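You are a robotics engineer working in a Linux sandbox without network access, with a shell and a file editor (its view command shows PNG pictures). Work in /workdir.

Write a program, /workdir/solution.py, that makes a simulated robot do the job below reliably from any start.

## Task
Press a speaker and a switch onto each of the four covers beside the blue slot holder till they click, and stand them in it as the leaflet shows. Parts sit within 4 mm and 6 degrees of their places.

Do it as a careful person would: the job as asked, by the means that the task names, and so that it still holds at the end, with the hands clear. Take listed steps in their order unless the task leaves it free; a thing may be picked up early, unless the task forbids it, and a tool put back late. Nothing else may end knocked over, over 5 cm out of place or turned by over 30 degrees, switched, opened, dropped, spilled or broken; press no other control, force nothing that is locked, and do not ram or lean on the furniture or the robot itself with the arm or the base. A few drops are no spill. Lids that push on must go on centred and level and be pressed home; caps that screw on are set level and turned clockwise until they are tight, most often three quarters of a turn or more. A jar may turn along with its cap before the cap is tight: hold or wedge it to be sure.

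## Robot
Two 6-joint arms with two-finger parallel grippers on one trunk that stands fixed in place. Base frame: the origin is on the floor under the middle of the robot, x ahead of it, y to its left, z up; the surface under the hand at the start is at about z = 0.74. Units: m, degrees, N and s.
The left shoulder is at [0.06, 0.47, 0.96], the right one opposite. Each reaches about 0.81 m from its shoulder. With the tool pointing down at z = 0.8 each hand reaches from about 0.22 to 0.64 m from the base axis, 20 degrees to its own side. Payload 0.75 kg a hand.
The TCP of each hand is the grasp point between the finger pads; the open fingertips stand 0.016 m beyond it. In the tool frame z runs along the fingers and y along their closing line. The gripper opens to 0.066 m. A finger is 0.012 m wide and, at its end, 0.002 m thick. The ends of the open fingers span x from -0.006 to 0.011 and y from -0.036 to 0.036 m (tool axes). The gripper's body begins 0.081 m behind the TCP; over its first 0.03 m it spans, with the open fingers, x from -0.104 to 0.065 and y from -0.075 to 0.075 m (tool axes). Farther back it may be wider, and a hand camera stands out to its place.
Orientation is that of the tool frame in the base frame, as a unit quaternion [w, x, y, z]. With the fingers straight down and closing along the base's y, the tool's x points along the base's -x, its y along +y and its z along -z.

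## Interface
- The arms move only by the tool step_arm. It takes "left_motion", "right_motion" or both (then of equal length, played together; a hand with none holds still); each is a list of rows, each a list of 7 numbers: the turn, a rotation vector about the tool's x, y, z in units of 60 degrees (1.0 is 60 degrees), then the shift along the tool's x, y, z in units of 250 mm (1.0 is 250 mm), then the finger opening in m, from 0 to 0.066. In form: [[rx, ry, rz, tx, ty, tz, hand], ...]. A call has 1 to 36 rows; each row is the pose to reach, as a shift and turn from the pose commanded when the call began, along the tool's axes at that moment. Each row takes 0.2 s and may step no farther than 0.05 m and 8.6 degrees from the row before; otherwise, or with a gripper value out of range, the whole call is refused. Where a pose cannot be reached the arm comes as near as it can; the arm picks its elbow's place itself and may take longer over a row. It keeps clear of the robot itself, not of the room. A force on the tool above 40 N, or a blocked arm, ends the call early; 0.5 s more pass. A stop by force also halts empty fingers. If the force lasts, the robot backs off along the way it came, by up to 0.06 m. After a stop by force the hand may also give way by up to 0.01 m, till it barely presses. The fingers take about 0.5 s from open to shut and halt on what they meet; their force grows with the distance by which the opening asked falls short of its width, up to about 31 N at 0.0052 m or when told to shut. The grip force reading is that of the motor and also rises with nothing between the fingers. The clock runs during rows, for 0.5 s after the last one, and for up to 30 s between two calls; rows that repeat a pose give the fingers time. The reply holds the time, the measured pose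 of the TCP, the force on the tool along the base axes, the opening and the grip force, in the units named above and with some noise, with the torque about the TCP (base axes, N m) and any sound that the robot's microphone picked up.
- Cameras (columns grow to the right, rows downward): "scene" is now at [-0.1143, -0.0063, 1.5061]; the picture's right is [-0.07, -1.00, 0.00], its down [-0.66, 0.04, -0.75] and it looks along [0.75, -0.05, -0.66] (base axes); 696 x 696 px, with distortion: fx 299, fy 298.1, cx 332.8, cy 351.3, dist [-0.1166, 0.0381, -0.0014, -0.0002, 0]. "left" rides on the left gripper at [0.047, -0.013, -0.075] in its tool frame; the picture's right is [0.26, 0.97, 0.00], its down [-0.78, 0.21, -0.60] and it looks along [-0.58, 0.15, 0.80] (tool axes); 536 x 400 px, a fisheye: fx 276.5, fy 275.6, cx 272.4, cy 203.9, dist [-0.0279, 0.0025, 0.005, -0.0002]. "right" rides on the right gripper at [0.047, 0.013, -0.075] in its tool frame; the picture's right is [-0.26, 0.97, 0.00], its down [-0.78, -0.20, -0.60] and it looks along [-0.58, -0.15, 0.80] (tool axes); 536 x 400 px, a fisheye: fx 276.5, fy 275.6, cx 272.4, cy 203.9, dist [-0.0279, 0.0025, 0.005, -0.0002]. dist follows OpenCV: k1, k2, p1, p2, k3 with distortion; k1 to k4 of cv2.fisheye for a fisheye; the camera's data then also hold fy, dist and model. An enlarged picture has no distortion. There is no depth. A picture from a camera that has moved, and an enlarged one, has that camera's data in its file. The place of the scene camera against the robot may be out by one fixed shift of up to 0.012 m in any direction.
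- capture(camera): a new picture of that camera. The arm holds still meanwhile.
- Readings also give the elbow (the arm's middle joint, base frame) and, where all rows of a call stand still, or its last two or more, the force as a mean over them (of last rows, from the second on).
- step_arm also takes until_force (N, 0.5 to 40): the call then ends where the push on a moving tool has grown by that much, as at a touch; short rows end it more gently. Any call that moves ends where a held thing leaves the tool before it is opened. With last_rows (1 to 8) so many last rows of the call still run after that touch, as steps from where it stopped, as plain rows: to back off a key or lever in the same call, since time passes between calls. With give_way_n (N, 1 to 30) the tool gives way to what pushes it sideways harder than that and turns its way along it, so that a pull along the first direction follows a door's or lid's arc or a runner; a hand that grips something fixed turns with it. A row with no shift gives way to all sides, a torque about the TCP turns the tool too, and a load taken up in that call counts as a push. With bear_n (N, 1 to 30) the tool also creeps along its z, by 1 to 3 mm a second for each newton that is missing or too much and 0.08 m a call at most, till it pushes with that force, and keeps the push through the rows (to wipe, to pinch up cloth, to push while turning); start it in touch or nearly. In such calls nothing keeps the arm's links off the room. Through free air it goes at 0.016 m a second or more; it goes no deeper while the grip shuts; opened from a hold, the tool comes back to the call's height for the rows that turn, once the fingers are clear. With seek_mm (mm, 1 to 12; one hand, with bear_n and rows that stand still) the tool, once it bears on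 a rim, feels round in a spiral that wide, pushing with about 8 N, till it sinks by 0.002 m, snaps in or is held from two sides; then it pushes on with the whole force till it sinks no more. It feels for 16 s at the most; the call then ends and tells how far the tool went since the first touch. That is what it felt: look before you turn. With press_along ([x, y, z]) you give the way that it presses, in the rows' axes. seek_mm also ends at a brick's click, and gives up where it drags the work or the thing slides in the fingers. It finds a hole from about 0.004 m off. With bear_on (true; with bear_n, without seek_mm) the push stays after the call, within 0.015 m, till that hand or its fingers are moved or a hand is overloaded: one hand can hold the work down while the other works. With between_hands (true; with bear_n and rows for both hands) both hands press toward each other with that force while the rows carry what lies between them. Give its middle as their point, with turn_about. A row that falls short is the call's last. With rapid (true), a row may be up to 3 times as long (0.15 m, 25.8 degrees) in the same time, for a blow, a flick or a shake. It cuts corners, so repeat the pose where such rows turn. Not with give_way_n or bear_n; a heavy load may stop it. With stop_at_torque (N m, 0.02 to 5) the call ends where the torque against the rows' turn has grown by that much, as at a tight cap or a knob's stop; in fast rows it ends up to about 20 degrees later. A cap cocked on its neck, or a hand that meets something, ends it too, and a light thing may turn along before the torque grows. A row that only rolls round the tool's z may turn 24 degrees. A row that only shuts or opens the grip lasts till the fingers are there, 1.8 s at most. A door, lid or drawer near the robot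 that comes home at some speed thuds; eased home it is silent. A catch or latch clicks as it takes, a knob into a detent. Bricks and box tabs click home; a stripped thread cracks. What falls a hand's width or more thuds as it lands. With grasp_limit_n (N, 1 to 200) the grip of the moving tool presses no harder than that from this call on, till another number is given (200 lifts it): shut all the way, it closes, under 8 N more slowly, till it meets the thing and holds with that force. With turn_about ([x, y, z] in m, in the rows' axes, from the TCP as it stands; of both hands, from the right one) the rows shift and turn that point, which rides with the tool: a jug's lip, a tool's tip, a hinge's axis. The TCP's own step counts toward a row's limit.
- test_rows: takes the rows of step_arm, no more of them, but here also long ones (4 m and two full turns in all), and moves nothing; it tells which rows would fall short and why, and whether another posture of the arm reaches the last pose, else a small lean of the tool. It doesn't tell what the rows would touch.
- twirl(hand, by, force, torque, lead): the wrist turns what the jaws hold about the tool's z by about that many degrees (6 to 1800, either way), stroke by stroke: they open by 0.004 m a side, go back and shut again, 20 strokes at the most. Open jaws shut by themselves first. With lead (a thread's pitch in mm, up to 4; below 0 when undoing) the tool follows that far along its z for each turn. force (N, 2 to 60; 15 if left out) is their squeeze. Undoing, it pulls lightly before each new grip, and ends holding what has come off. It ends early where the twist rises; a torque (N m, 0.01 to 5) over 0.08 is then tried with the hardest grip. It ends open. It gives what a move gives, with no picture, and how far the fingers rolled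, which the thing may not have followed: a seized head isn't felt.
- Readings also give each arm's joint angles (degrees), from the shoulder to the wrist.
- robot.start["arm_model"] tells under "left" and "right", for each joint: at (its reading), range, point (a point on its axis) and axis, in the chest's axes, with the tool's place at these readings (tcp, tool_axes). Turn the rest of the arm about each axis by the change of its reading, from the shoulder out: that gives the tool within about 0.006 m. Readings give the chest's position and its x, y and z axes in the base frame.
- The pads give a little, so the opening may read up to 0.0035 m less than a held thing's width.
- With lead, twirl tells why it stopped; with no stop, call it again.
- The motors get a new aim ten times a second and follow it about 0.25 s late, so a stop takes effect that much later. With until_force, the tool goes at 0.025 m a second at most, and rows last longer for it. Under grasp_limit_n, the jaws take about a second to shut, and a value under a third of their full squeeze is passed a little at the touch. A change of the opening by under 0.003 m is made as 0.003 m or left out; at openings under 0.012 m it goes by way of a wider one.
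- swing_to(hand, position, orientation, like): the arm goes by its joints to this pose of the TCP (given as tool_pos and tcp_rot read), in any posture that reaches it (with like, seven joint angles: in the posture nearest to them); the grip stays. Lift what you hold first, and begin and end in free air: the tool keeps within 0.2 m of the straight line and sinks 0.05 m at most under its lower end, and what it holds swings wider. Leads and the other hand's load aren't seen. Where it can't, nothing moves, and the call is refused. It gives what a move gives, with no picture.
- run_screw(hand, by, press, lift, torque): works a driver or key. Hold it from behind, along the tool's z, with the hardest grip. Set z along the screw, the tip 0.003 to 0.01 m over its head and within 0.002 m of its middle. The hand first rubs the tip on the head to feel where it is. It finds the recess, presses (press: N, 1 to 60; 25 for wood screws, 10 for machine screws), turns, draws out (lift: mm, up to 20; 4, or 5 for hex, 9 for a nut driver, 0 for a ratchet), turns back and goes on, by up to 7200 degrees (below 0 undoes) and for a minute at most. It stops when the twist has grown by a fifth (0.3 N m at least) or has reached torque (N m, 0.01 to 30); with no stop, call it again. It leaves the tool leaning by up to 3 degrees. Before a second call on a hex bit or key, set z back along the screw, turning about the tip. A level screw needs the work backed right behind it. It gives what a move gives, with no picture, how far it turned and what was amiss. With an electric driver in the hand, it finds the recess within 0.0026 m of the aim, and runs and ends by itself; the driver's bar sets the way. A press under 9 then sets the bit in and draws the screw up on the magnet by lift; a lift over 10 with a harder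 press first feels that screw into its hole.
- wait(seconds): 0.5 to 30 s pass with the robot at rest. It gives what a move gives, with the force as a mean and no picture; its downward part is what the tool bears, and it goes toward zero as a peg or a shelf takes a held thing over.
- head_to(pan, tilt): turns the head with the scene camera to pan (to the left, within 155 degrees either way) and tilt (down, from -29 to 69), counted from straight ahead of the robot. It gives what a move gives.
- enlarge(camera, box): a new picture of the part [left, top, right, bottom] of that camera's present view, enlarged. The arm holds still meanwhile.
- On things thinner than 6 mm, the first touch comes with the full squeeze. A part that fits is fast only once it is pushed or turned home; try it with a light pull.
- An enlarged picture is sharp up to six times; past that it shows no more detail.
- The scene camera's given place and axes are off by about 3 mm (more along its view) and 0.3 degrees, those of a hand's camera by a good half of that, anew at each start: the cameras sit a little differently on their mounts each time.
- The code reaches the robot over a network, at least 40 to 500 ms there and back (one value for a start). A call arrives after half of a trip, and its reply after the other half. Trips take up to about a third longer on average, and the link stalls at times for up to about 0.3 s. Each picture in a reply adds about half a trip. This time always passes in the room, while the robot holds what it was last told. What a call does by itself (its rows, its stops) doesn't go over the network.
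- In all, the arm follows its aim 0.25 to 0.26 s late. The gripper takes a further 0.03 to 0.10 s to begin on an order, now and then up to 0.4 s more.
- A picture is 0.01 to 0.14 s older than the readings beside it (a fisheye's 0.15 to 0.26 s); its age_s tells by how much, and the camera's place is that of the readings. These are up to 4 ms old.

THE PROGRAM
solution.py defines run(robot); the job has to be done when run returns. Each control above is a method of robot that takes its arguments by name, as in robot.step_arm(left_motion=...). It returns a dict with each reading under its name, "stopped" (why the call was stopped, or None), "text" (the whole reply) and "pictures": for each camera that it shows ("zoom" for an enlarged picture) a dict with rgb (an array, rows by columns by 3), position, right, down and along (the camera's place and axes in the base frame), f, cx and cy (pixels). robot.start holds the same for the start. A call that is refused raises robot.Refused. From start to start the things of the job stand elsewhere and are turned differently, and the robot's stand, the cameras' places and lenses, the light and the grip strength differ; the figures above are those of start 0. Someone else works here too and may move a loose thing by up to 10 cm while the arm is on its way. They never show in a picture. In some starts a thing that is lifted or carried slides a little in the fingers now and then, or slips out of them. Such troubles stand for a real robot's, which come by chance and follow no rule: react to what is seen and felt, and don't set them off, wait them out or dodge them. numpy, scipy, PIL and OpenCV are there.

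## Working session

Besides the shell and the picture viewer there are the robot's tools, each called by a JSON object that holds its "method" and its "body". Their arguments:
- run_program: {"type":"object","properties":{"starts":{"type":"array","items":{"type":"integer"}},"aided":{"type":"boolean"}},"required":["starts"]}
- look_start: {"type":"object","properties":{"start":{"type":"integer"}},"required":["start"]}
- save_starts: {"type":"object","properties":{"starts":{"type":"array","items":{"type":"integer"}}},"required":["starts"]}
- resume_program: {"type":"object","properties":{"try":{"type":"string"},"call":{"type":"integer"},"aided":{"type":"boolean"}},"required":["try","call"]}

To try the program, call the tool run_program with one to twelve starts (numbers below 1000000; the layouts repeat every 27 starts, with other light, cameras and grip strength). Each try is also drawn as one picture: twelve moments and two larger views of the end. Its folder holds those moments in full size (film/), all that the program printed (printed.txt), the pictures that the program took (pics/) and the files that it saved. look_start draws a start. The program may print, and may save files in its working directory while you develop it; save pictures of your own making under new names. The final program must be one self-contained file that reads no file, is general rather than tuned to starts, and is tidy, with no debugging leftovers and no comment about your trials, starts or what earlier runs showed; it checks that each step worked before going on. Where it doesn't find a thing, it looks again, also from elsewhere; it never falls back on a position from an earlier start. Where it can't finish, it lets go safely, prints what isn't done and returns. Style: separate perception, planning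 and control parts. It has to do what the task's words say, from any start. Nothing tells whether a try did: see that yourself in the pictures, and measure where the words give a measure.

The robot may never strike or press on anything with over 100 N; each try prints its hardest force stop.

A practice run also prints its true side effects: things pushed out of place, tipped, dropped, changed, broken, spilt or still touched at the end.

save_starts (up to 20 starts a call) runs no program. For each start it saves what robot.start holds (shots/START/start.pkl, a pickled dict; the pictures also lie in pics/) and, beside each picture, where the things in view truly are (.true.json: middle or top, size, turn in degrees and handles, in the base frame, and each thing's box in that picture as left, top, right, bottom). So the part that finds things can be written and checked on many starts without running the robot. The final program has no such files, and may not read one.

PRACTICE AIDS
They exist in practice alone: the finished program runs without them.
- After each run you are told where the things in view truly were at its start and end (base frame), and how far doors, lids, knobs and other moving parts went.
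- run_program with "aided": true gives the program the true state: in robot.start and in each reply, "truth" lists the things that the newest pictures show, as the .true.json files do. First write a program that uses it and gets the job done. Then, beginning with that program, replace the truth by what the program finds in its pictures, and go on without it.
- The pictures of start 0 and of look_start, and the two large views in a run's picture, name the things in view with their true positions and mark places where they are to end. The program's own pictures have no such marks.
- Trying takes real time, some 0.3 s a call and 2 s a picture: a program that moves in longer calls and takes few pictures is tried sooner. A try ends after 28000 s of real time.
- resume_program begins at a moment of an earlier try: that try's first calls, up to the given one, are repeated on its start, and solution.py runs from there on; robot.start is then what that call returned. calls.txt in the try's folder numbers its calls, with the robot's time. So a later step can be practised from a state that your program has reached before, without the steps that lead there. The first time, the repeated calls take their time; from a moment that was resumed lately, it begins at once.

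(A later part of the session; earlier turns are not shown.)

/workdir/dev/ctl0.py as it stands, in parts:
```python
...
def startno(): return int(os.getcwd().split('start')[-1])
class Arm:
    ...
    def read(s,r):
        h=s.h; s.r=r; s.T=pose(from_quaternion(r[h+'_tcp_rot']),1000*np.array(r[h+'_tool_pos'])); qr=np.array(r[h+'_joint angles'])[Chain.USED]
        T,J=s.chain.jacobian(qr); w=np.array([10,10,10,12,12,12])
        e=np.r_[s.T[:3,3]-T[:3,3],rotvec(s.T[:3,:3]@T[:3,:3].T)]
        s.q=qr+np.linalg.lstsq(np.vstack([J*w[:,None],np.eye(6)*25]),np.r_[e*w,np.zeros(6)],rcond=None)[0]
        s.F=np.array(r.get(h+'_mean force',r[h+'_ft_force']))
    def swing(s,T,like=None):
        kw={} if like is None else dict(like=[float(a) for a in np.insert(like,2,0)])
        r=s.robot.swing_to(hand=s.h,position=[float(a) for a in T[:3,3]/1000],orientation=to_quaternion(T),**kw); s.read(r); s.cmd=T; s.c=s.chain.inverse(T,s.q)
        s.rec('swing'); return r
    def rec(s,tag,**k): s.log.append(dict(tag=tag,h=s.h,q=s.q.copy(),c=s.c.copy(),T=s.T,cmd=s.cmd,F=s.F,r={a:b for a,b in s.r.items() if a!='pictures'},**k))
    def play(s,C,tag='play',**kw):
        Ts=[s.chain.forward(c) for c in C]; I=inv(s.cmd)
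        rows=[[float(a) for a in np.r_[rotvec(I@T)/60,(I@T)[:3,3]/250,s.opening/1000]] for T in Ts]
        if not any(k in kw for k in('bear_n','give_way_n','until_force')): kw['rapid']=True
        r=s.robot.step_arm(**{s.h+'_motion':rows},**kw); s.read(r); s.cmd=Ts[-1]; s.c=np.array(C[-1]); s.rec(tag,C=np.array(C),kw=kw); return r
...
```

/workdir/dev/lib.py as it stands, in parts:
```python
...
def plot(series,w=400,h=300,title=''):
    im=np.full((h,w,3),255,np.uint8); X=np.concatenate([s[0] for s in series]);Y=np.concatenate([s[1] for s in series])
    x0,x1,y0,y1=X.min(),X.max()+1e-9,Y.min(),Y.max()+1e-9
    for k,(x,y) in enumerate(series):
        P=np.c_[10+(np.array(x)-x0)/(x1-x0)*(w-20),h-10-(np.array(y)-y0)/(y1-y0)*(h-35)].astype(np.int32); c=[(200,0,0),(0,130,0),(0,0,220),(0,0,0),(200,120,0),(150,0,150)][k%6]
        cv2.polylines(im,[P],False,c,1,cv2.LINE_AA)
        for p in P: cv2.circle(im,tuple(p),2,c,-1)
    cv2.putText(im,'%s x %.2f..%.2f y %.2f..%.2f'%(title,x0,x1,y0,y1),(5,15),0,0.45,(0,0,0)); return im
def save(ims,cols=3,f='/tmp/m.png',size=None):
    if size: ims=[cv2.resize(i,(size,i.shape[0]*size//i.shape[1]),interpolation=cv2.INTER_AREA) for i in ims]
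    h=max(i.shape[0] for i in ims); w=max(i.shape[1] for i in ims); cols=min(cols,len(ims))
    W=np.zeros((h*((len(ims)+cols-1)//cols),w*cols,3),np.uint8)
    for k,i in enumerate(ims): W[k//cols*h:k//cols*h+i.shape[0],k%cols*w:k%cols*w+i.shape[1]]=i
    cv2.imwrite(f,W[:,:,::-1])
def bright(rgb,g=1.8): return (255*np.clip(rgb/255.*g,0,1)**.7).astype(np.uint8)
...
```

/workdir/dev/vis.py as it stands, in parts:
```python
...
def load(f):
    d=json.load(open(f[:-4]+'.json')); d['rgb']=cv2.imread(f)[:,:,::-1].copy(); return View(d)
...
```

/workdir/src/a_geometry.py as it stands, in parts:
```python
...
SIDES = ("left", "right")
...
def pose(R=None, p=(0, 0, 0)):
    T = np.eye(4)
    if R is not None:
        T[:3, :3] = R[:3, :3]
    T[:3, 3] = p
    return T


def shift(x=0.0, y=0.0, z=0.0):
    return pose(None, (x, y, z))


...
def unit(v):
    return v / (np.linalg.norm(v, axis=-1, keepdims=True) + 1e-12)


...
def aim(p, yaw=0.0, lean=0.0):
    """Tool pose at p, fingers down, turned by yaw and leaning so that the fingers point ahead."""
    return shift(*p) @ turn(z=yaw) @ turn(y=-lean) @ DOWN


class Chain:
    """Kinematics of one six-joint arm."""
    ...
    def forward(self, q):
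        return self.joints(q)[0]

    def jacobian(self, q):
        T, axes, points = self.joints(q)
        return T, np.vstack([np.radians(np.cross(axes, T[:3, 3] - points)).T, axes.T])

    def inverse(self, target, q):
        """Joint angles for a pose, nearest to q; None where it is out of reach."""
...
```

View /tmp/m.png

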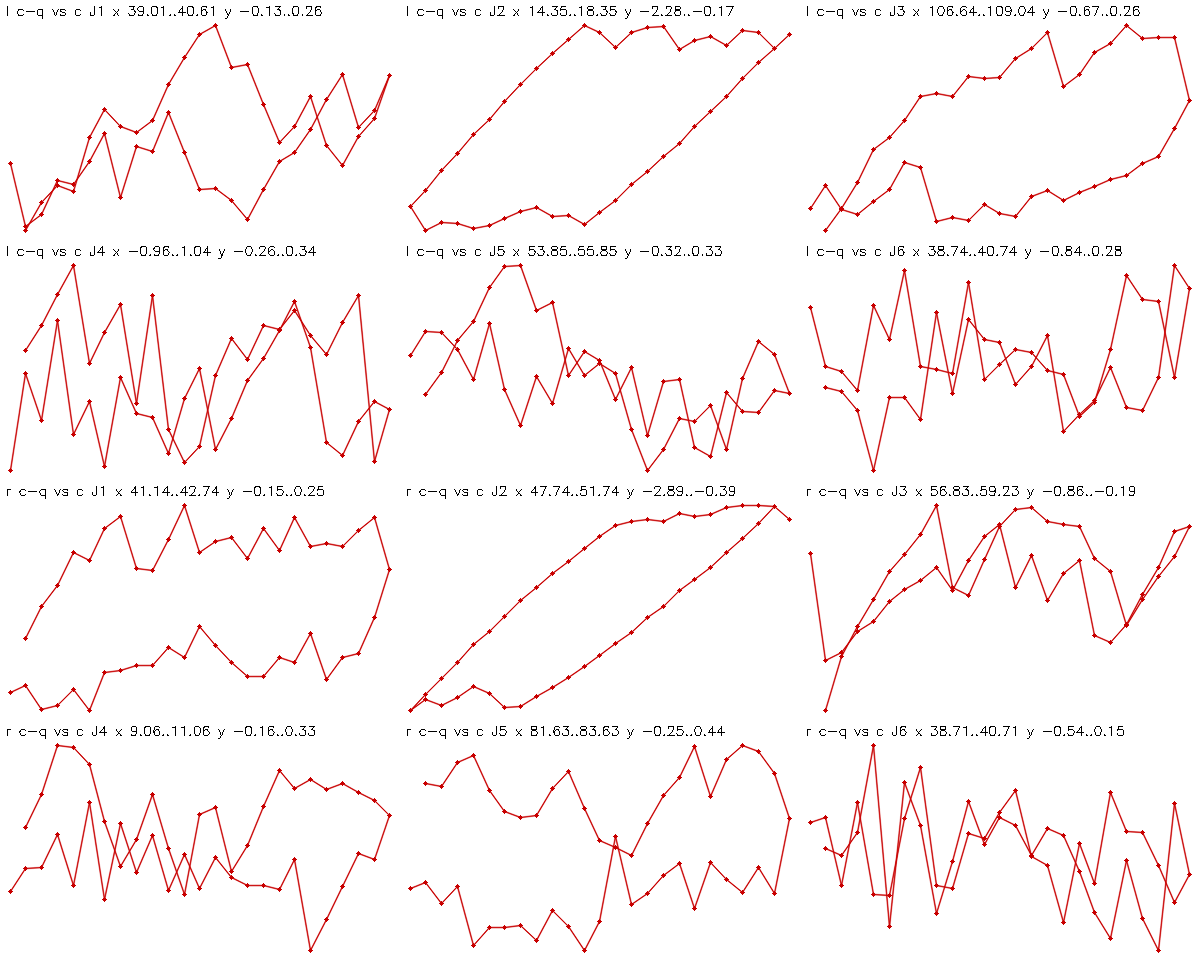

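```bash
cd /workdir; cat > dev/x2.py <<'E'
def run(robot):
    log=[]
    try: go(robot,log)
    finally: pickle.dump((robot.start['arm_model'],log),open('log.pkl','wb'))
def go(robot,log):
    A={h:Arm(robot,h,log) for h in SIDES}; L,R=A['left'],A['right']; job=startno()%27
    L.swing(aim([330,280,950])); R.swing(aim([330,-280,950]))
    for a in (L,R): a.bias=np.array([0,-1.4,-.4,0,0,0])
    def both(D,tag,n=1):
        kw={}
        for a,d in zip((L,R),D):
            T=pose(a.cmd,a.cmd[:3,3]+d); kw[a.h+'_motion']=[[0.,0.,0.]+[float(x) for x in a.cmd[:3,:3].T@d/250]+[.066]]*n; a.cmd=T
        r=robot.step_arm(**kw)
        for a in (L,R): a.read(r); a.c=a.chain.inverse(a.cmd,a.c); a.rec(tag)
    if job==1:
        L.go(aim([400,130,830])); R.go(aim([380,-130,830]))
        rad=[unit(np.r_[(a.T[:2,3]-a.chain.points[0][:2]),0]) for a in (L,R)]; tan=[np.cross([0,0,1],r) for r in rad]; up=[np.array([0,0,1.])]*2
        for tag,V,st in(('tan',tan,.25),('rad',rad,.4),('up',up,1.2)):
            for sg in [1]*20+[-1]*28+[1]*8: both([v*sg*st for v in V],tag)
    if job==4:
        for a,P in((L,[255,-30]),(R,[480,-100])):
            a.opening=0
            for mode in range(3):
                a.go(aim(P+[790])); a.go(aim(P+[762])); c0=a.c.copy(); T0=a.cmd; J=a.chain.jacobian(a.q)[1]; J[3:]=0
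                tau=np.degrees(J[:3].T@[0,0,-1.])/1000
                d=[np.linalg.solve(a.chain.jacobian(a.q)[1],[0,0,-1,0,0,0]),np.array([0,.11,0,0,0,0]),tau*.2][mode]
                for z in list(range(4,44,4))+[30,20,10,0]:
                    c=c0+d*z; r=a.play([c,c,c],'press%d'%mode)
                    if r['stopped']: a.cmd=a.T; a.c=a.q; break
                    if np.linalg.norm(a.F)>30: break
                a.play([a.chain.inverse(shift(z=30)@a.cmd,a.c)]*2,'up')
                a.swing(aim(P+[830]))
            a.swing(aim([330,280*(1 if a is L else -1),950]))
E
cat src/a_geometry.py dev/ctl0.py dev/x2.py > solution.py
```

```text
(no output)
```

{"method": "run_program", "body": {"starts": [1,4]}}

```text
start 1: the program ran to its end; ended at 171 s after 172 calls; force stops 0; side effects: none; picture: runs/009_start1/film.png
truly, at the start (base frame, m): bare safe cover middle [0.417, -0.116, 0.749], turned -85.0 degrees; bare safe cover middle [0.413, -0.292, 0.749], turned -70.0 degrees; bare safe cover middle [0.599, -0.071, 0.749], turned -10.0 degrees; bare safe cover middle [0.643, -0.284, 0.749], turned -44.0 degrees; green safe speaker middle [0.403, 0.166, 0.756], turned -86.0 degrees; silver power switch middle [0.332, 0.141, 0.747], turned -150.0 degrees; green safe speaker middle [0.406, 0.13, 0.756], turned -86.0 degrees; silver power switch middle [0.297, 0.098, 0.743], turned -163.0 degrees; green safe speaker middle [0.408, 0.094, 0.756], turned -86.0 degrees; silver power switch middle [0.337, -0.014, 0.743], turned -168.0 degrees; green safe speaker middle [0.411, 0.058, 0.756], turned -86.0 degrees; silver power switch middle [0.369, 0.056, 0.757], turned -86.0 degrees; white parts board middle [0.385, 0.111, 0.747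], turned -86.0 degrees; grey tray middle [0.415, 0.305, 0.751], turned -90.0 degrees
truly, at the end (base frame, m): bare safe cover middle [0.417, -0.116, 0.749], turned -85.0 degrees; bare safe cover middle [0.413, -0.292, 0.749], turned -70.0 degrees; bare safe cover middle [0.599, -0.071, 0.749], turned -10.0 degrees; bare safe cover middle [0.643, -0.284, 0.749], turned -44.0 degrees; green safe speaker middle [0.403, 0.166, 0.756], turned -86.0 degrees; silver power switch middle [0.332, 0.141, 0.747], turned -150.0 degrees; green safe speaker middle [0.406, 0.13, 0.756], turned -86.0 degrees; silver power switch middle [0.297, 0.098, 0.743], turned -163.0 degrees; green safe speaker middle [0.408, 0.094, 0.756], turned -86.0 degrees; silver power switch middle [0.337, -0.014, 0.743], turned -168.0 degrees; green safe speaker middle [0.411, 0.058, 0.756], turned -86.0 degrees; silver power switch middle [0.369, 0.056, 0.757], turned -86.0 degrees; white parts board middle [0.385, 0.111, 0.747], turned -86.0 degrees; grey tray middle [0.415, 0.305, 0.751], turned -90.0 degrees; green test cell middle [0.66, 0.34, 0.765], turned -90.0 degrees; green test cell middle [0.615, 0.43, 0.765], turned -90.0 degrees

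start 4: the program ran to its end; ended at 127 s after 101 calls; force stops 0; side effects: none; picture: runs/009_start4/film.png
truly, at the start (base frame, m): bare safe cover middle [0.355, -0.11, 0.749], turned -90.0 degrees; bare safe cover middle [0.367, -0.264, 0.749], turned -176.0 degrees; bare safe cover middle [0.598, -0.097, 0.749], turned -7.0 degrees; bare safe cover middle [0.553, -0.299, 0.749], turned -27.0 degrees; green safe speaker middle [0.368, 0.103, 0.756], turned -89.0 degrees; silver power switch middle [0.254, 0.133, 0.743], turned -35.0 degrees; green safe speaker middle [0.369, 0.067, 0.756], turned -89.0 degrees; silver power switch middle [0.29, 0.142, 0.743], turned -130.0 degrees; green safe speaker middle [0.369, 0.031, 0.756], turned -89.0 degrees; silver power switch middle [0.265, 0.036, 0.743], turned -163.0 degrees; green safe speaker middle [0.37, -0.005, 0.756], turned -89.0 degrees; silver power switch middle [0.32, 0.044, 0.749], turned -92.0 degrees; white parts board middle [0.347, 0.049, 0.747], turned -89.0 degrees; grey tray middle [0.365, 0.255, 0.751], turned -90.0 degrees; green test cell middle [0.61, 0.29, 0.765], turned -90.0 degrees; green test cell middle [0.565, 0.38, 0.765], turned -90.0 degrees
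truly, at the end (base frame, m): bare safe cover middle [0.355, -0.11, 0.749], turned -90.0 degrees; bare safe cover middle [0.367, -0.264, 0.749], turned -176.0 degrees; bare safe cover middle [0.598, -0.097, 0.749], turned -7.0 degrees; bare safe cover middle [0.553, -0.299, 0.749], turned -27.0 degrees; green safe speaker middle [0.368, 0.103, 0.756], turned -89.0 degrees; silver power switch middle [0.254, 0.133, 0.743], turned -35.0 degrees; green safe speaker middle [0.369, 0.067, 0.756], turned -89.0 degrees; silver power switch middle [0.29, 0.142, 0.743], turned -130.0 degrees; green safe speaker middle [0.369, 0.031, 0.756], turned -89.0 degrees; silver power switch middle [0.265, 0.036, 0.743], turned -163.0 degrees; green safe speaker middle [0.37, -0.005, 0.756], turned -89.0 degrees; silver power switch middle [0.32, 0.044, 0.749], turned -92.0 degrees; grey tray middle [0.365, 0.255, 0.751], turned -90.0 degrees; yellow cloth middle [0.402, 0.487, 0.756], its own corners [[0.371, 0.569, 0.741], [0.322, 0.481, 0.76], [0.366, 0.383, 0.741], [0.487, 0.493, 0.741]], 30% lying open; white parts board middle [0.347, 0.049, 0.747], turned -89.0 degrees; green test cell middle [0.61, 0.29, 0.765], turned -90.0 degrees
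```

```bash
cd /workdir; cat > /tmp/a.py <<'E'
exec(open('dev/lib.py').read())
am,log=pickle.load(open('runs/009_start1/log.pkl','rb')); ims=[]
for h in SIDES:
    ch=Chain(am[h],[0,0,.96])
    for k,tag in enumerate(('tan','rad','up')):
        S=[l for l in log if l['h']==h and l['tag']==tag]; rad=unit(np.r_[S[0]['T'][:2,3]-ch.points[0][:2],0]); B=np.array([np.cross([0,0,1],rad),rad,[0,0,1]])
        C=np.array([B@l['cmd'][:3,3] for l in S]);P=np.array([B@l['T'][:3,3] for l in S]); o=C[0].copy(); C-=o;P-=o
        ims.append(plot([(C[:,k],P[:,j]) for j in range(3)],title=h[0]+tag,h=300))
        Q=np.array([l['q'] for l in S]); Q-=Q[0]
        ims.append(plot([(C[:,k],Q[:,j]) for j in range(6)],title=h[0]+tag+' q',h=300))
save(ims,4)
am,log=pickle.load(open('runs/009_start4/log.pkl','rb'))
for l in log:
    if l['tag'].startswith('press') :
        ch=Chain(am[l['h']],[0,0,.96]); rad=unit(np.r_[l['T'][:2,3]-ch.points[0][:2],0]); B=np.array([np.cross([0,0,1],rad),rad,[0,0,1]])
        print(l['h'][0],l['tag'][-1],(l['c']-l['q'])[[1,2,4]],(B@(l['T'][:3,3]-ch.points[0]))[1:].round(1),(B@l['F']).round(1),l['r']['stopped'] or '')
E
python3 /tmp/a.py
```

```text
l 0 [-1.25 -0.43 -0.18] [ 536.4 -152.7] [-0.   0.   0.2] 
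l 0 [-0.8  -0.47 -0.25] [ 537.5 -152.6] [ 0.2 -3.8  1.3] 
l 0 [-0.4  -0.44 -0.24] [ 539.1 -152.8] [ 0.2 -4.2  1.9] 
l 0 [-0.34 -0.45 -0.28] [ 539.1 -156.3] [ 0.1 -6.5  3.8] 
l 0 [ 0.05 -0.39 -0.71] [ 539.3 -156.3] [  0.3 -10.4   9.3] 
l 0 [ 0.48 -0.38 -1.13] [ 539.4 -156.3] [  0.7 -14.1  13.6] 
l 0 [ 0.9  -0.38 -1.45] [ 539.8 -156.4] [  0.3 -14.6  20.9] 
l 0 [ 1.32 -0.38 -1.87] [ 539.8 -156.4] [  0.6 -19.5  24.8] 
l 1 [-1.11 -0.56 -0.09] [ 534.8 -152.1] [-0.  -6.4 -0.1] 
l 1 [-0.69 -0.55  0.12] [ 535.5 -152.3] [-0.3 -2.4  1.2] 
l 1 [-0.54 -0.4  -0.14] [ 534.6 -154.3] [-0.1 -9.5  1.7] 
l 1 [-0.11 -0.43  0.23] [ 535.7 -154.5] [-0.1  0.9  2.2] 
l 1 [ 0.13 -0.41  0.25] [ 535.1 -156.3] [ 0.6 -5.9  7.1] 
l 1 [ 0.44 -0.14 -0.07] [ 535.2 -156.3] [-0.1 -9.5  9.4] 
l 1 [ 0.88 -0.14 -0.06] [ 535.2 -156.3] [ 0.6 -6.8 13.1] 
l 1 [ 1.25 -0.03 -0.17] [ 535.2 -156.4] [  0.6 -11.1  17.1] 
l 1 [ 1.5   0.35 -0.59] [ 535.3 -156.4] [  0.7 -12.6  19.7] 
l 1 [ 1.92  0.4  -0.64] [ 535.4 -156.4] [ 0.5 -9.3 23. ] 
l 1 [ 0.82  0.39 -0.65] [ 535.4 -156.4] [ 0.6 -1.7 19.8] 
l 1 [-0.26  0.39 -0.66] [ 535.3 -156.3] [ 0.3 -4.3 12.1] 
l 1 [-1.36  0.38 -0.66] [ 535.3 -156.3] [0.1 4.  5.3] 
l 1 [-2.43  0.35 -0.55] [ 535.6 -156.2] [ 0.1  6.5 -1.7] 
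l 2 [-1.14 -0.34  0.22] [ 535.9 -152.3] [ 0.   4.5 -0.1] 
l 2 [-0.74 -0.15  0.21] [ 535.6 -152.6] [0.  1.9 0.6] 
l 2 [-0.46 -0.03  0.24] [ 534.8 -154.5] [-0.1 -0.1  1.5] 
l 2 [-0.01 -0.3   0.34] [ 532.3 -156.5] [0.6 4.1 8.6] 
l 2 [ 0.41 -0.08  0.34] [ 532.3 -156.5] [ 0.1 -1.4 10.2] 
l 2 [0.84 0.13 0.34] [ 532.3 -156.5] [ 0.2  5.2 14.6] 
l 2 [1.12 0.63 0.02] [ 532.3 -156.5] [ 0.4 -3.3 14.7] 
l 2 [1.54 0.84 0.02] [ 532.4 -156.6] [ 0.1  7.  21.6] 
l 2 [2.02 0.95 0.13] [ 532.4 -156.6] [ 0.5  2.5 22.9] 
l 2 [2.45 1.17 0.13] [ 532.4 -156.6] [ 0.4  6.4 26.6] 
l 2 [1.38 0.63 0.13] [ 532.4 -156.6] [ 0.1  2.1 18.7] 
l 2 [0.32 0.1  0.12] [ 532.3 -156.5] [ 0.9 -1.8 10.8] 
l 2 [-0.74 -0.42  0.13] [ 532.4 -156.4] [ 0.5 -1.4  3.9] 
l 2 [-1.8  -0.57 -0.09] [ 533.9 -154.5] [-0.2 -3.3 -0.6] 
r 0 [-1.22 -0.45 -0.16] [ 559.5 -152.3] [ 0.  -4.3  0.6] 
r 0 [-0.84 -0.42 -0.12] [ 561.2 -152.5] [ 0.  -2.6  1.3] 
r 0 [-0.48 -0.43 -0.15] [ 562.2 -153. ] [ 0.  -5.7  2.1] 
r 0 [-0.42 -0.42 -0.22] [ 562.4 -156.4] [-0.3 -5.6  2.1] 
r 0 [-0.03 -0.43 -0.53] [ 562.6 -156.7] [-0.4 -9.6  6.7] 
r 0 [ 0.32 -0.34 -0.95] [ 562.8 -156.8] [ -0.4 -14.3  11.7] 
r 0 [ 0.74 -0.35 -1.26] [ 563.1 -156.8] [ -0.2 -13.1  16.1] 
r 0 [ 1.13 -0.33 -1.64] [ 563.3 -156.9] [ -0.  -20.2  21.3] 
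r 0 [ 1.54 -0.33 -1.94] [ 563.7 -156.9] [ -0.4 -19.4  24.8] 
r 1 [-1.18 -0.31 -0.23] [ 558.6 -151.6] [-0.3 -5.1  0.5] 
r 1 [-0.74 -0.41  0.18] [ 559.5 -152.1] [0.3 2.8 0.9] 
r 1 [-0.32 -0.43  0.18] [ 559.3 -152.4] [ 0.  -0.6  1.5] 
r 1 [-0.36 -0.32 -0.13] [ 557.1 -156.5] [ 0.2 -8.7  3.1] 
r 1 [ 0.13 -0.42 -0.01] [ 557.2 -156.6] [-0.7  2.1 12.1] 
r 1 [ 0.52 -0.32 -0.12] [ 557.2 -156.5] [  0.1 -10.5  10.9] 
r 1 [ 0.66  0.29 -0.74] [ 557.3 -156.5] [ -0.5 -13.1  13.9] 
r 1 [ 1.28 -0.1  -0.31] [ 557.3 -156.6] [ 0.2  0.4 21.2] 
r 1 [ 1.63  0.1  -0.52] [ 557.4 -156.5] [  0.3 -13.9  19.9] 
r 1 [ 2.06  0.1  -0.51] [ 557.4 -156.6] [-0.3 -5.1 24.9] 
r 1 [ 0.98  0.09 -0.53] [ 557.3 -156.5] [ 0.1 -6.7 19. ] 
r 1 [-0.09  0.02 -0.47] [ 557.3 -156.6] [ 0.  -0.5 13.5] 
r 1 [-1.17  0.   -0.49] [ 557.2 -156.5] [0.3 4.  7.1] 
r 1 [-2.04 -0.48  0.01] [ 557.1 -156.5] [ 0.1  7.3 -0. ] 
r 2 [-1.14 -0.2   0.  ] [ 559.  -151.8] [-0.1 -1.3 -0.2] 
r 2 [-0.69 -0.16  0.09] [ 558.4 -152.7] [-0.   0.8  1.2] 
r 2 [-0.55 -0.12 -0.07] [ 555.8 -156.5] [ 0.  -5.4  2.3] 
r 2 [-0.11  0.1  -0.07] [ 555.7 -156.6] [-0.  -0.9  6.4] 
r 2 [0.35 0.3  0.  ] [ 555.8 -156.6] [-0.  -1.7 10.9] 
r 2 [0.8  0.51 0.  ] [ 555.8 -156.6] [-0.3  2.  15.7] 
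r 2 [ 1.25  0.73 -0.  ] [ 555.8 -156.6] [-0.5  1.3 16.9] 
r 2 [ 1.69  0.95 -0.  ] [ 555.8 -156.6] [-0.6 -1.4 19.2] 
r 2 [2.22 0.99 0.18] [ 555.7 -156.6] [-0.4  5.5 24.1] 
r 2 [2.68 1.2  0.2 ] [ 555.8 -156.6] [ 0.1  4.4 27.3] 
r 2 [1.72 0.32 0.57] [ 555.7 -156.6] [ 0.5  6.1 18.5] 
r 2 [0.45 0.09 0.2 ] [ 555.7 -156.6] [ 0.1 -1.7 10.5] 
r 2 [-0.68 -0.43 -0.16] [ 554.6 -156.6] [ 0.1 -7.7  2.3] 
r 2 [-1.84 -0.5  -0.1 ] [ 557.3 -154.7] [ 0.2 -5.9 -0.6] 
```

View /tmp/m.png

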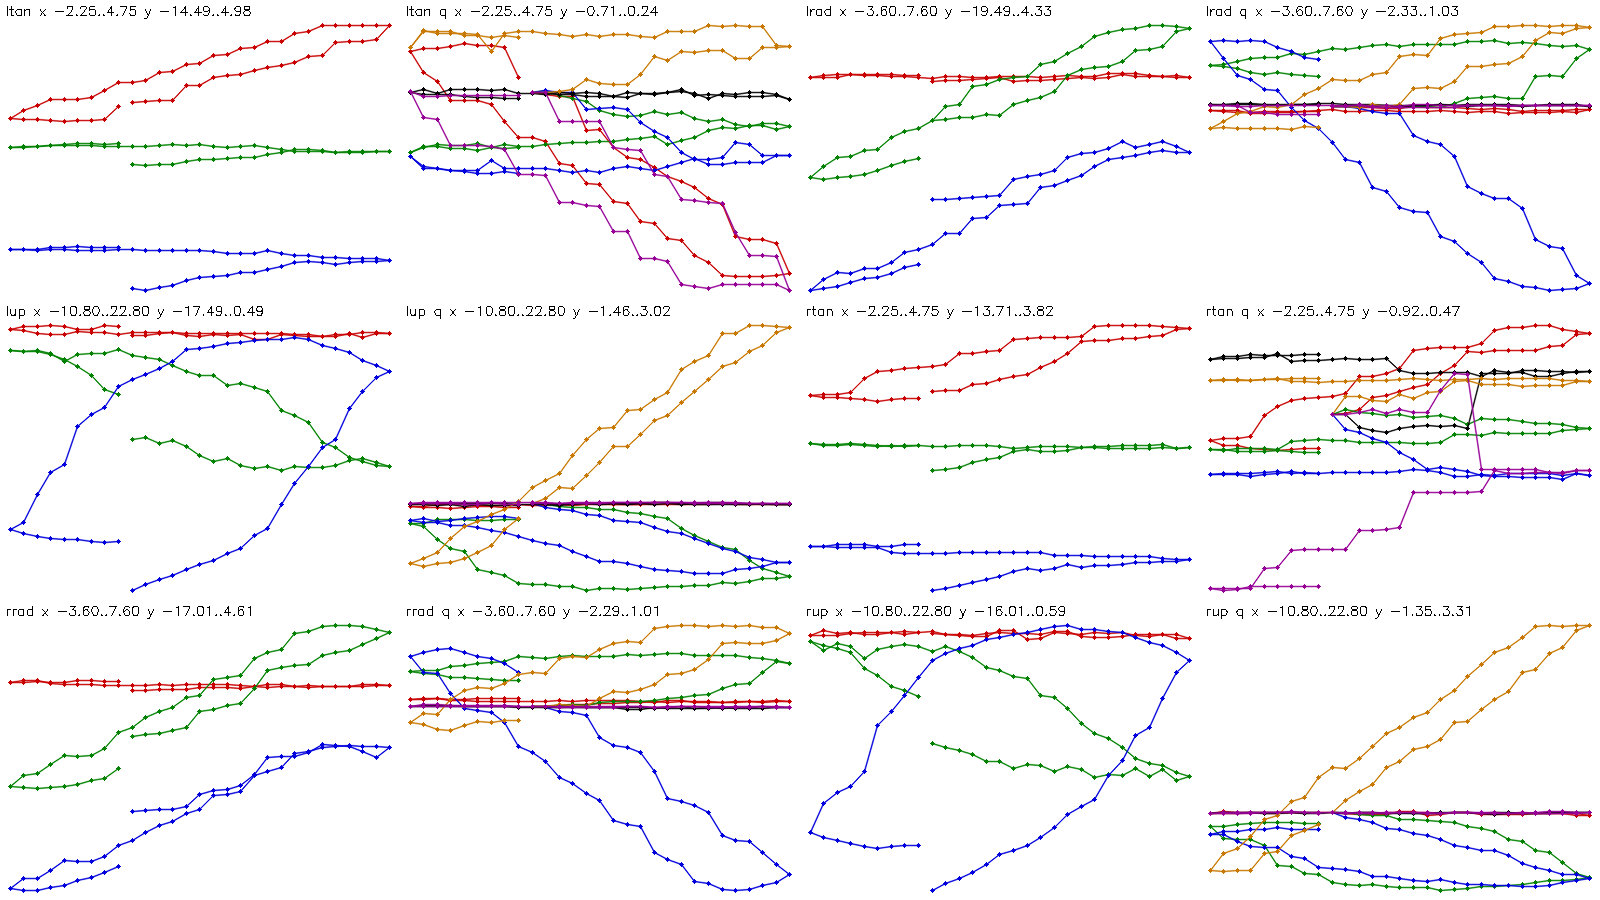

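```bash
cd /workdir; cat > /tmp/a.py <<'E'
exec(open('dev/lib.py').read())
ims=[]
def ctrue(ch,l):
    c=l['q'].copy()
    for _ in range(3):
        T,J=ch.jacobian(c); c[:3]+=np.linalg.solve(J[:3,:3],l['cmd'][:3,3]-T[:3,3])
    return c
for run,tags in(('008_start1',['ramp']),('009_start1',['tan','rad','up'])):
  am,log=pickle.load(open('runs/%s/log.pkl'%run,'rb'))
  for h in SIDES:
    ch=Chain(am[h],[0,0,.96]); S=[l for l in log if l['h']==h and l['tag'] in tags]
    C=np.array([ctrue(ch,l) for l in S]);Q=np.array([l['q'] for l in S])
    for j in range(3): ims.append(plot([(Q[:,j],C[:,j]-Q[:,j])],title=h[0]+' e vs q J%d'%(j+1),h=240))
save(ims,3)
for run in('008_start0','008_start27'):
  am,log=pickle.load(open('runs/%s/log.pkl'%run,'rb'))
  for l in log:
    if l['tag']=='go' and run=='008_start0':
        ch=Chain(am[l['h']],[0,0,.96]); l2=dict(l,cmd=ch.forward(l['C'][-3])); print(l['h'],l['side'][:3],(l['q']-l['goal']),l['q'].round())
E
python3 /tmp/a.py
```

```text
right [ 1.  1. -1.] [ 0.05  1.15  0.23 -0.13 -0.52  0.15] [51. 37. 75. -0. 68. 51.]
right [-1. -1.  1.] [-0.1   0.56  0.55  0.05 -0.79  0.16] [ 40.  21. 101.   0.  59. -50.]
right [-1.  1. -1.] [-0.06  1.16  0.28  0.07 -0.58  0.03] [28. 32. 81. -5. 59. 31.]
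right [ 1.  1. -1.] [ 0.01  0.9   0.65 -0.06 -0.82  0.37] [ 54.  40.  74.   7.  58. -39.]
right [-1.  1. -1.] [ 0.07  1.13  0.42 -0.18 -0.75  0.27] [49. 52. 55.  4. 98.  9.]
right [-1. -1.  1.] [-0.06  0.83  0.56 -0.04 -0.74  0.38] [ 35.  31.  85.   0.  64. 105.]
right [ 1. -1.  1.] [-0.12  0.43  0.35  0.3  -0.58  0.03] [ 62.  11. 114. -37.  46.  86.]
right [ 1.  1. -1.] [-0.04  1.02  0.47 -0.06 -0.7   0.08] [ 46.  32.  80.  -0.  69. -94.]
right [-1. -1.  1.] [-0.05  0.87  0.29 -0.1  -0.71  0.14] [24. 34. 92. 18. 74. 37.]
right [1. 1. 1.] [-0.09  0.69  0.22  0.43 -0.8   0.1 ] [ 53.   1. 134. -90.  43. 124.]
right [-1.  1. -1.] [-0.01  0.74  0.34 -0.02 -0.67  0.33] [ 27.  -5. 119.   0.  67.  28.]
left [ 1.  1. -1.] [ 0.07  1.12  0.33  0.1  -0.6   0.26] [56. 45. 61.  0. 75. -3.]
left [-1. -1.  1.] [ 0.05  1.09  0.36 -0.05 -0.56  0.22] [ 51.  34.  87.  12.  49. -46.]
left [ 1.  1. -1.] [ 0.01  1.05  0.69 -0.01 -0.85  0.36] [60. 46. 63.  0. 72. 40.]
left [-1. -1.  1.] [-0.02  1.24  0.29 -0.12 -0.44  0.15] [55. 37. 84.  4. 35. -7.]
left [-1.  1. -1.] [ 0.03  1.09  0.59  0.07 -0.81  0.33] [58. 47. 54.  0. 80. 89.]
left [-1. -1. -1.] [ 0.01  1.01  0.14 -0.04 -0.6   0.53] [ 58.  47.  54.  -0.  80. -81.]
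left [-1.  1. -1.] [ 0.03  1.84 -0.59 -0.07  0.04  0.39] [ 59.  64.  30.   2. 102.  10.]
left [ 1. -1.  1.] [ 0.07  0.43  0.35 -1.18 -0.43  1.3 ] [ 60.   6. 126. -37.  10.  44.]
left [-1.  1. -1.] [ 0.11  0.67  0.53  0.08 -0.55  0.32] [ 53.   1. 134. -91.  43. 125.]
```

View /tmp/m.png

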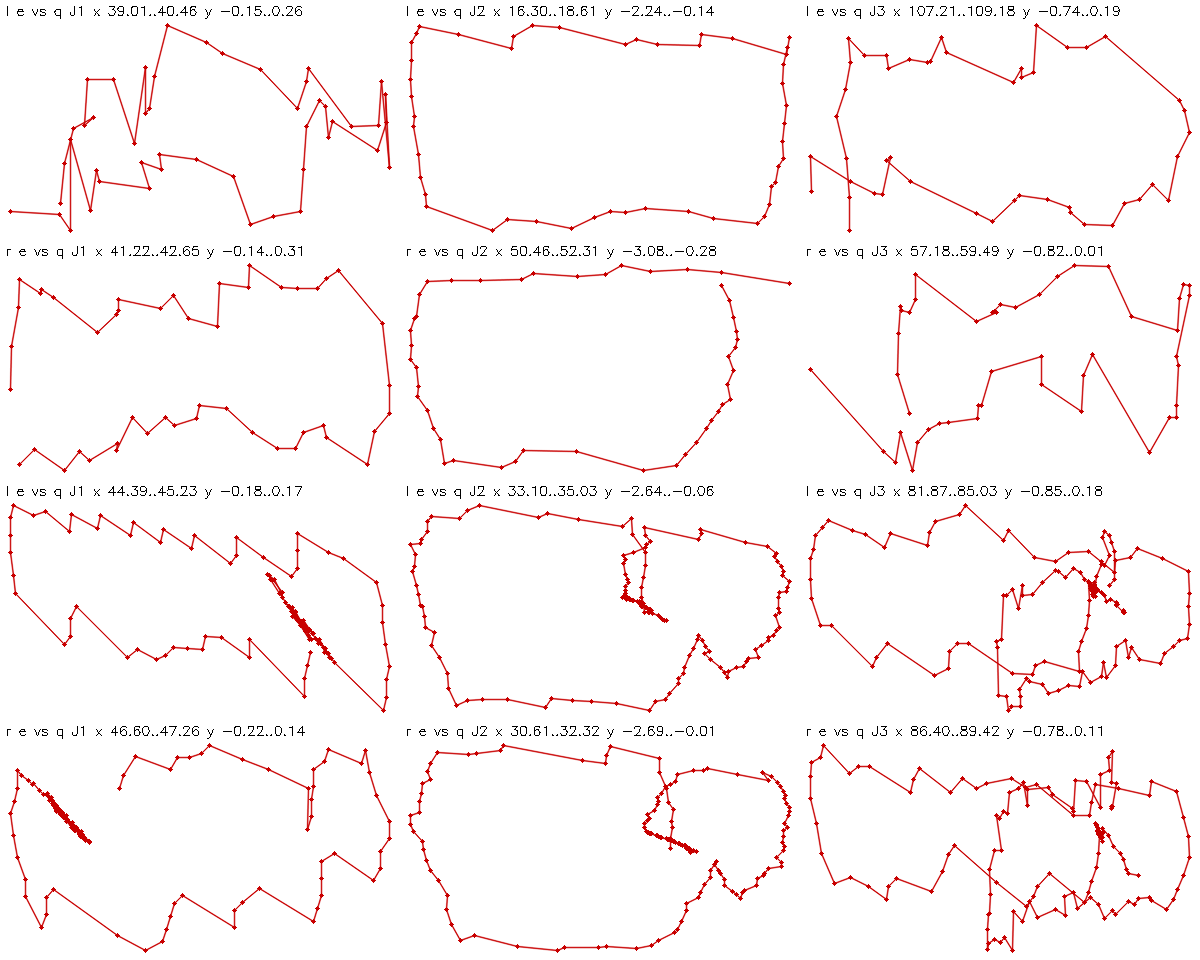

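```bash
cd /workdir; cat > /tmp/a.py <<'E'
exec(open('dev/lib.py').read())
am,log=pickle.load(open('runs/008_start0/log.pkl','rb'))
S=[l for l in log if l['tag']=='play' and 'pics' in l]
print([(l['h'],l['r'][l['h']+'_opening'],l['r'][l['h']+'_grip_force'],[(p['f'],p['cx'],p['cy']) for p in l['pics']]) for l in S])
save([bright(S[i]['pics'][k]['rgb'],1.5) for i,k in ((0,0),(1,0),(2,0),(2,1),(3,1),(4,1),(5,0),(7,1),(8,1))],3)
E
python3 /tmp/a.py
```

```text
[('right', 0.0659, 0.0, [(376.4, 250.3, 276.9), (1167.6, 255.8, 400.0)]), ('right', 0.0451, 0.1, [(376.4, 250.3, 276.9), (1167.6, 255.8, 400.0)]), ('right', 0.027, 0.0, [(376.4, 250.3, 276.9), (1167.6, 255.8, 400.0)]), ('right', 0.0081, 0.0, [(376.4, 250.3, 276.9), (1167.6, 255.8, 400.0)]), ('right', 0.0, 24.2, [(376.4, 250.3, 276.9), (1167.6, 255.8, 400.0)]), ('left', 0.0659, 0.0, [(376.4, 250.3, 276.9), (1167.6, 255.8, 400.0)]), ('left', 0.0451, 0.0, [(376.4, 250.3, 276.9), (1167.6, 255.8, 400.0)]), ('left', 0.027, 0.2, [(376.4, 250.3, 276.9), (1167.6, 255.8, 400.0)]), ('left', 0.0081, 0.1, [(376.4, 250.3, 276.9), (1167.6, 255.8, 400.0)]), ('left', 0.0, 24.5, [(376.4, 250.3, 276.9), (1167.6, 255.8, 400.0)])]
```

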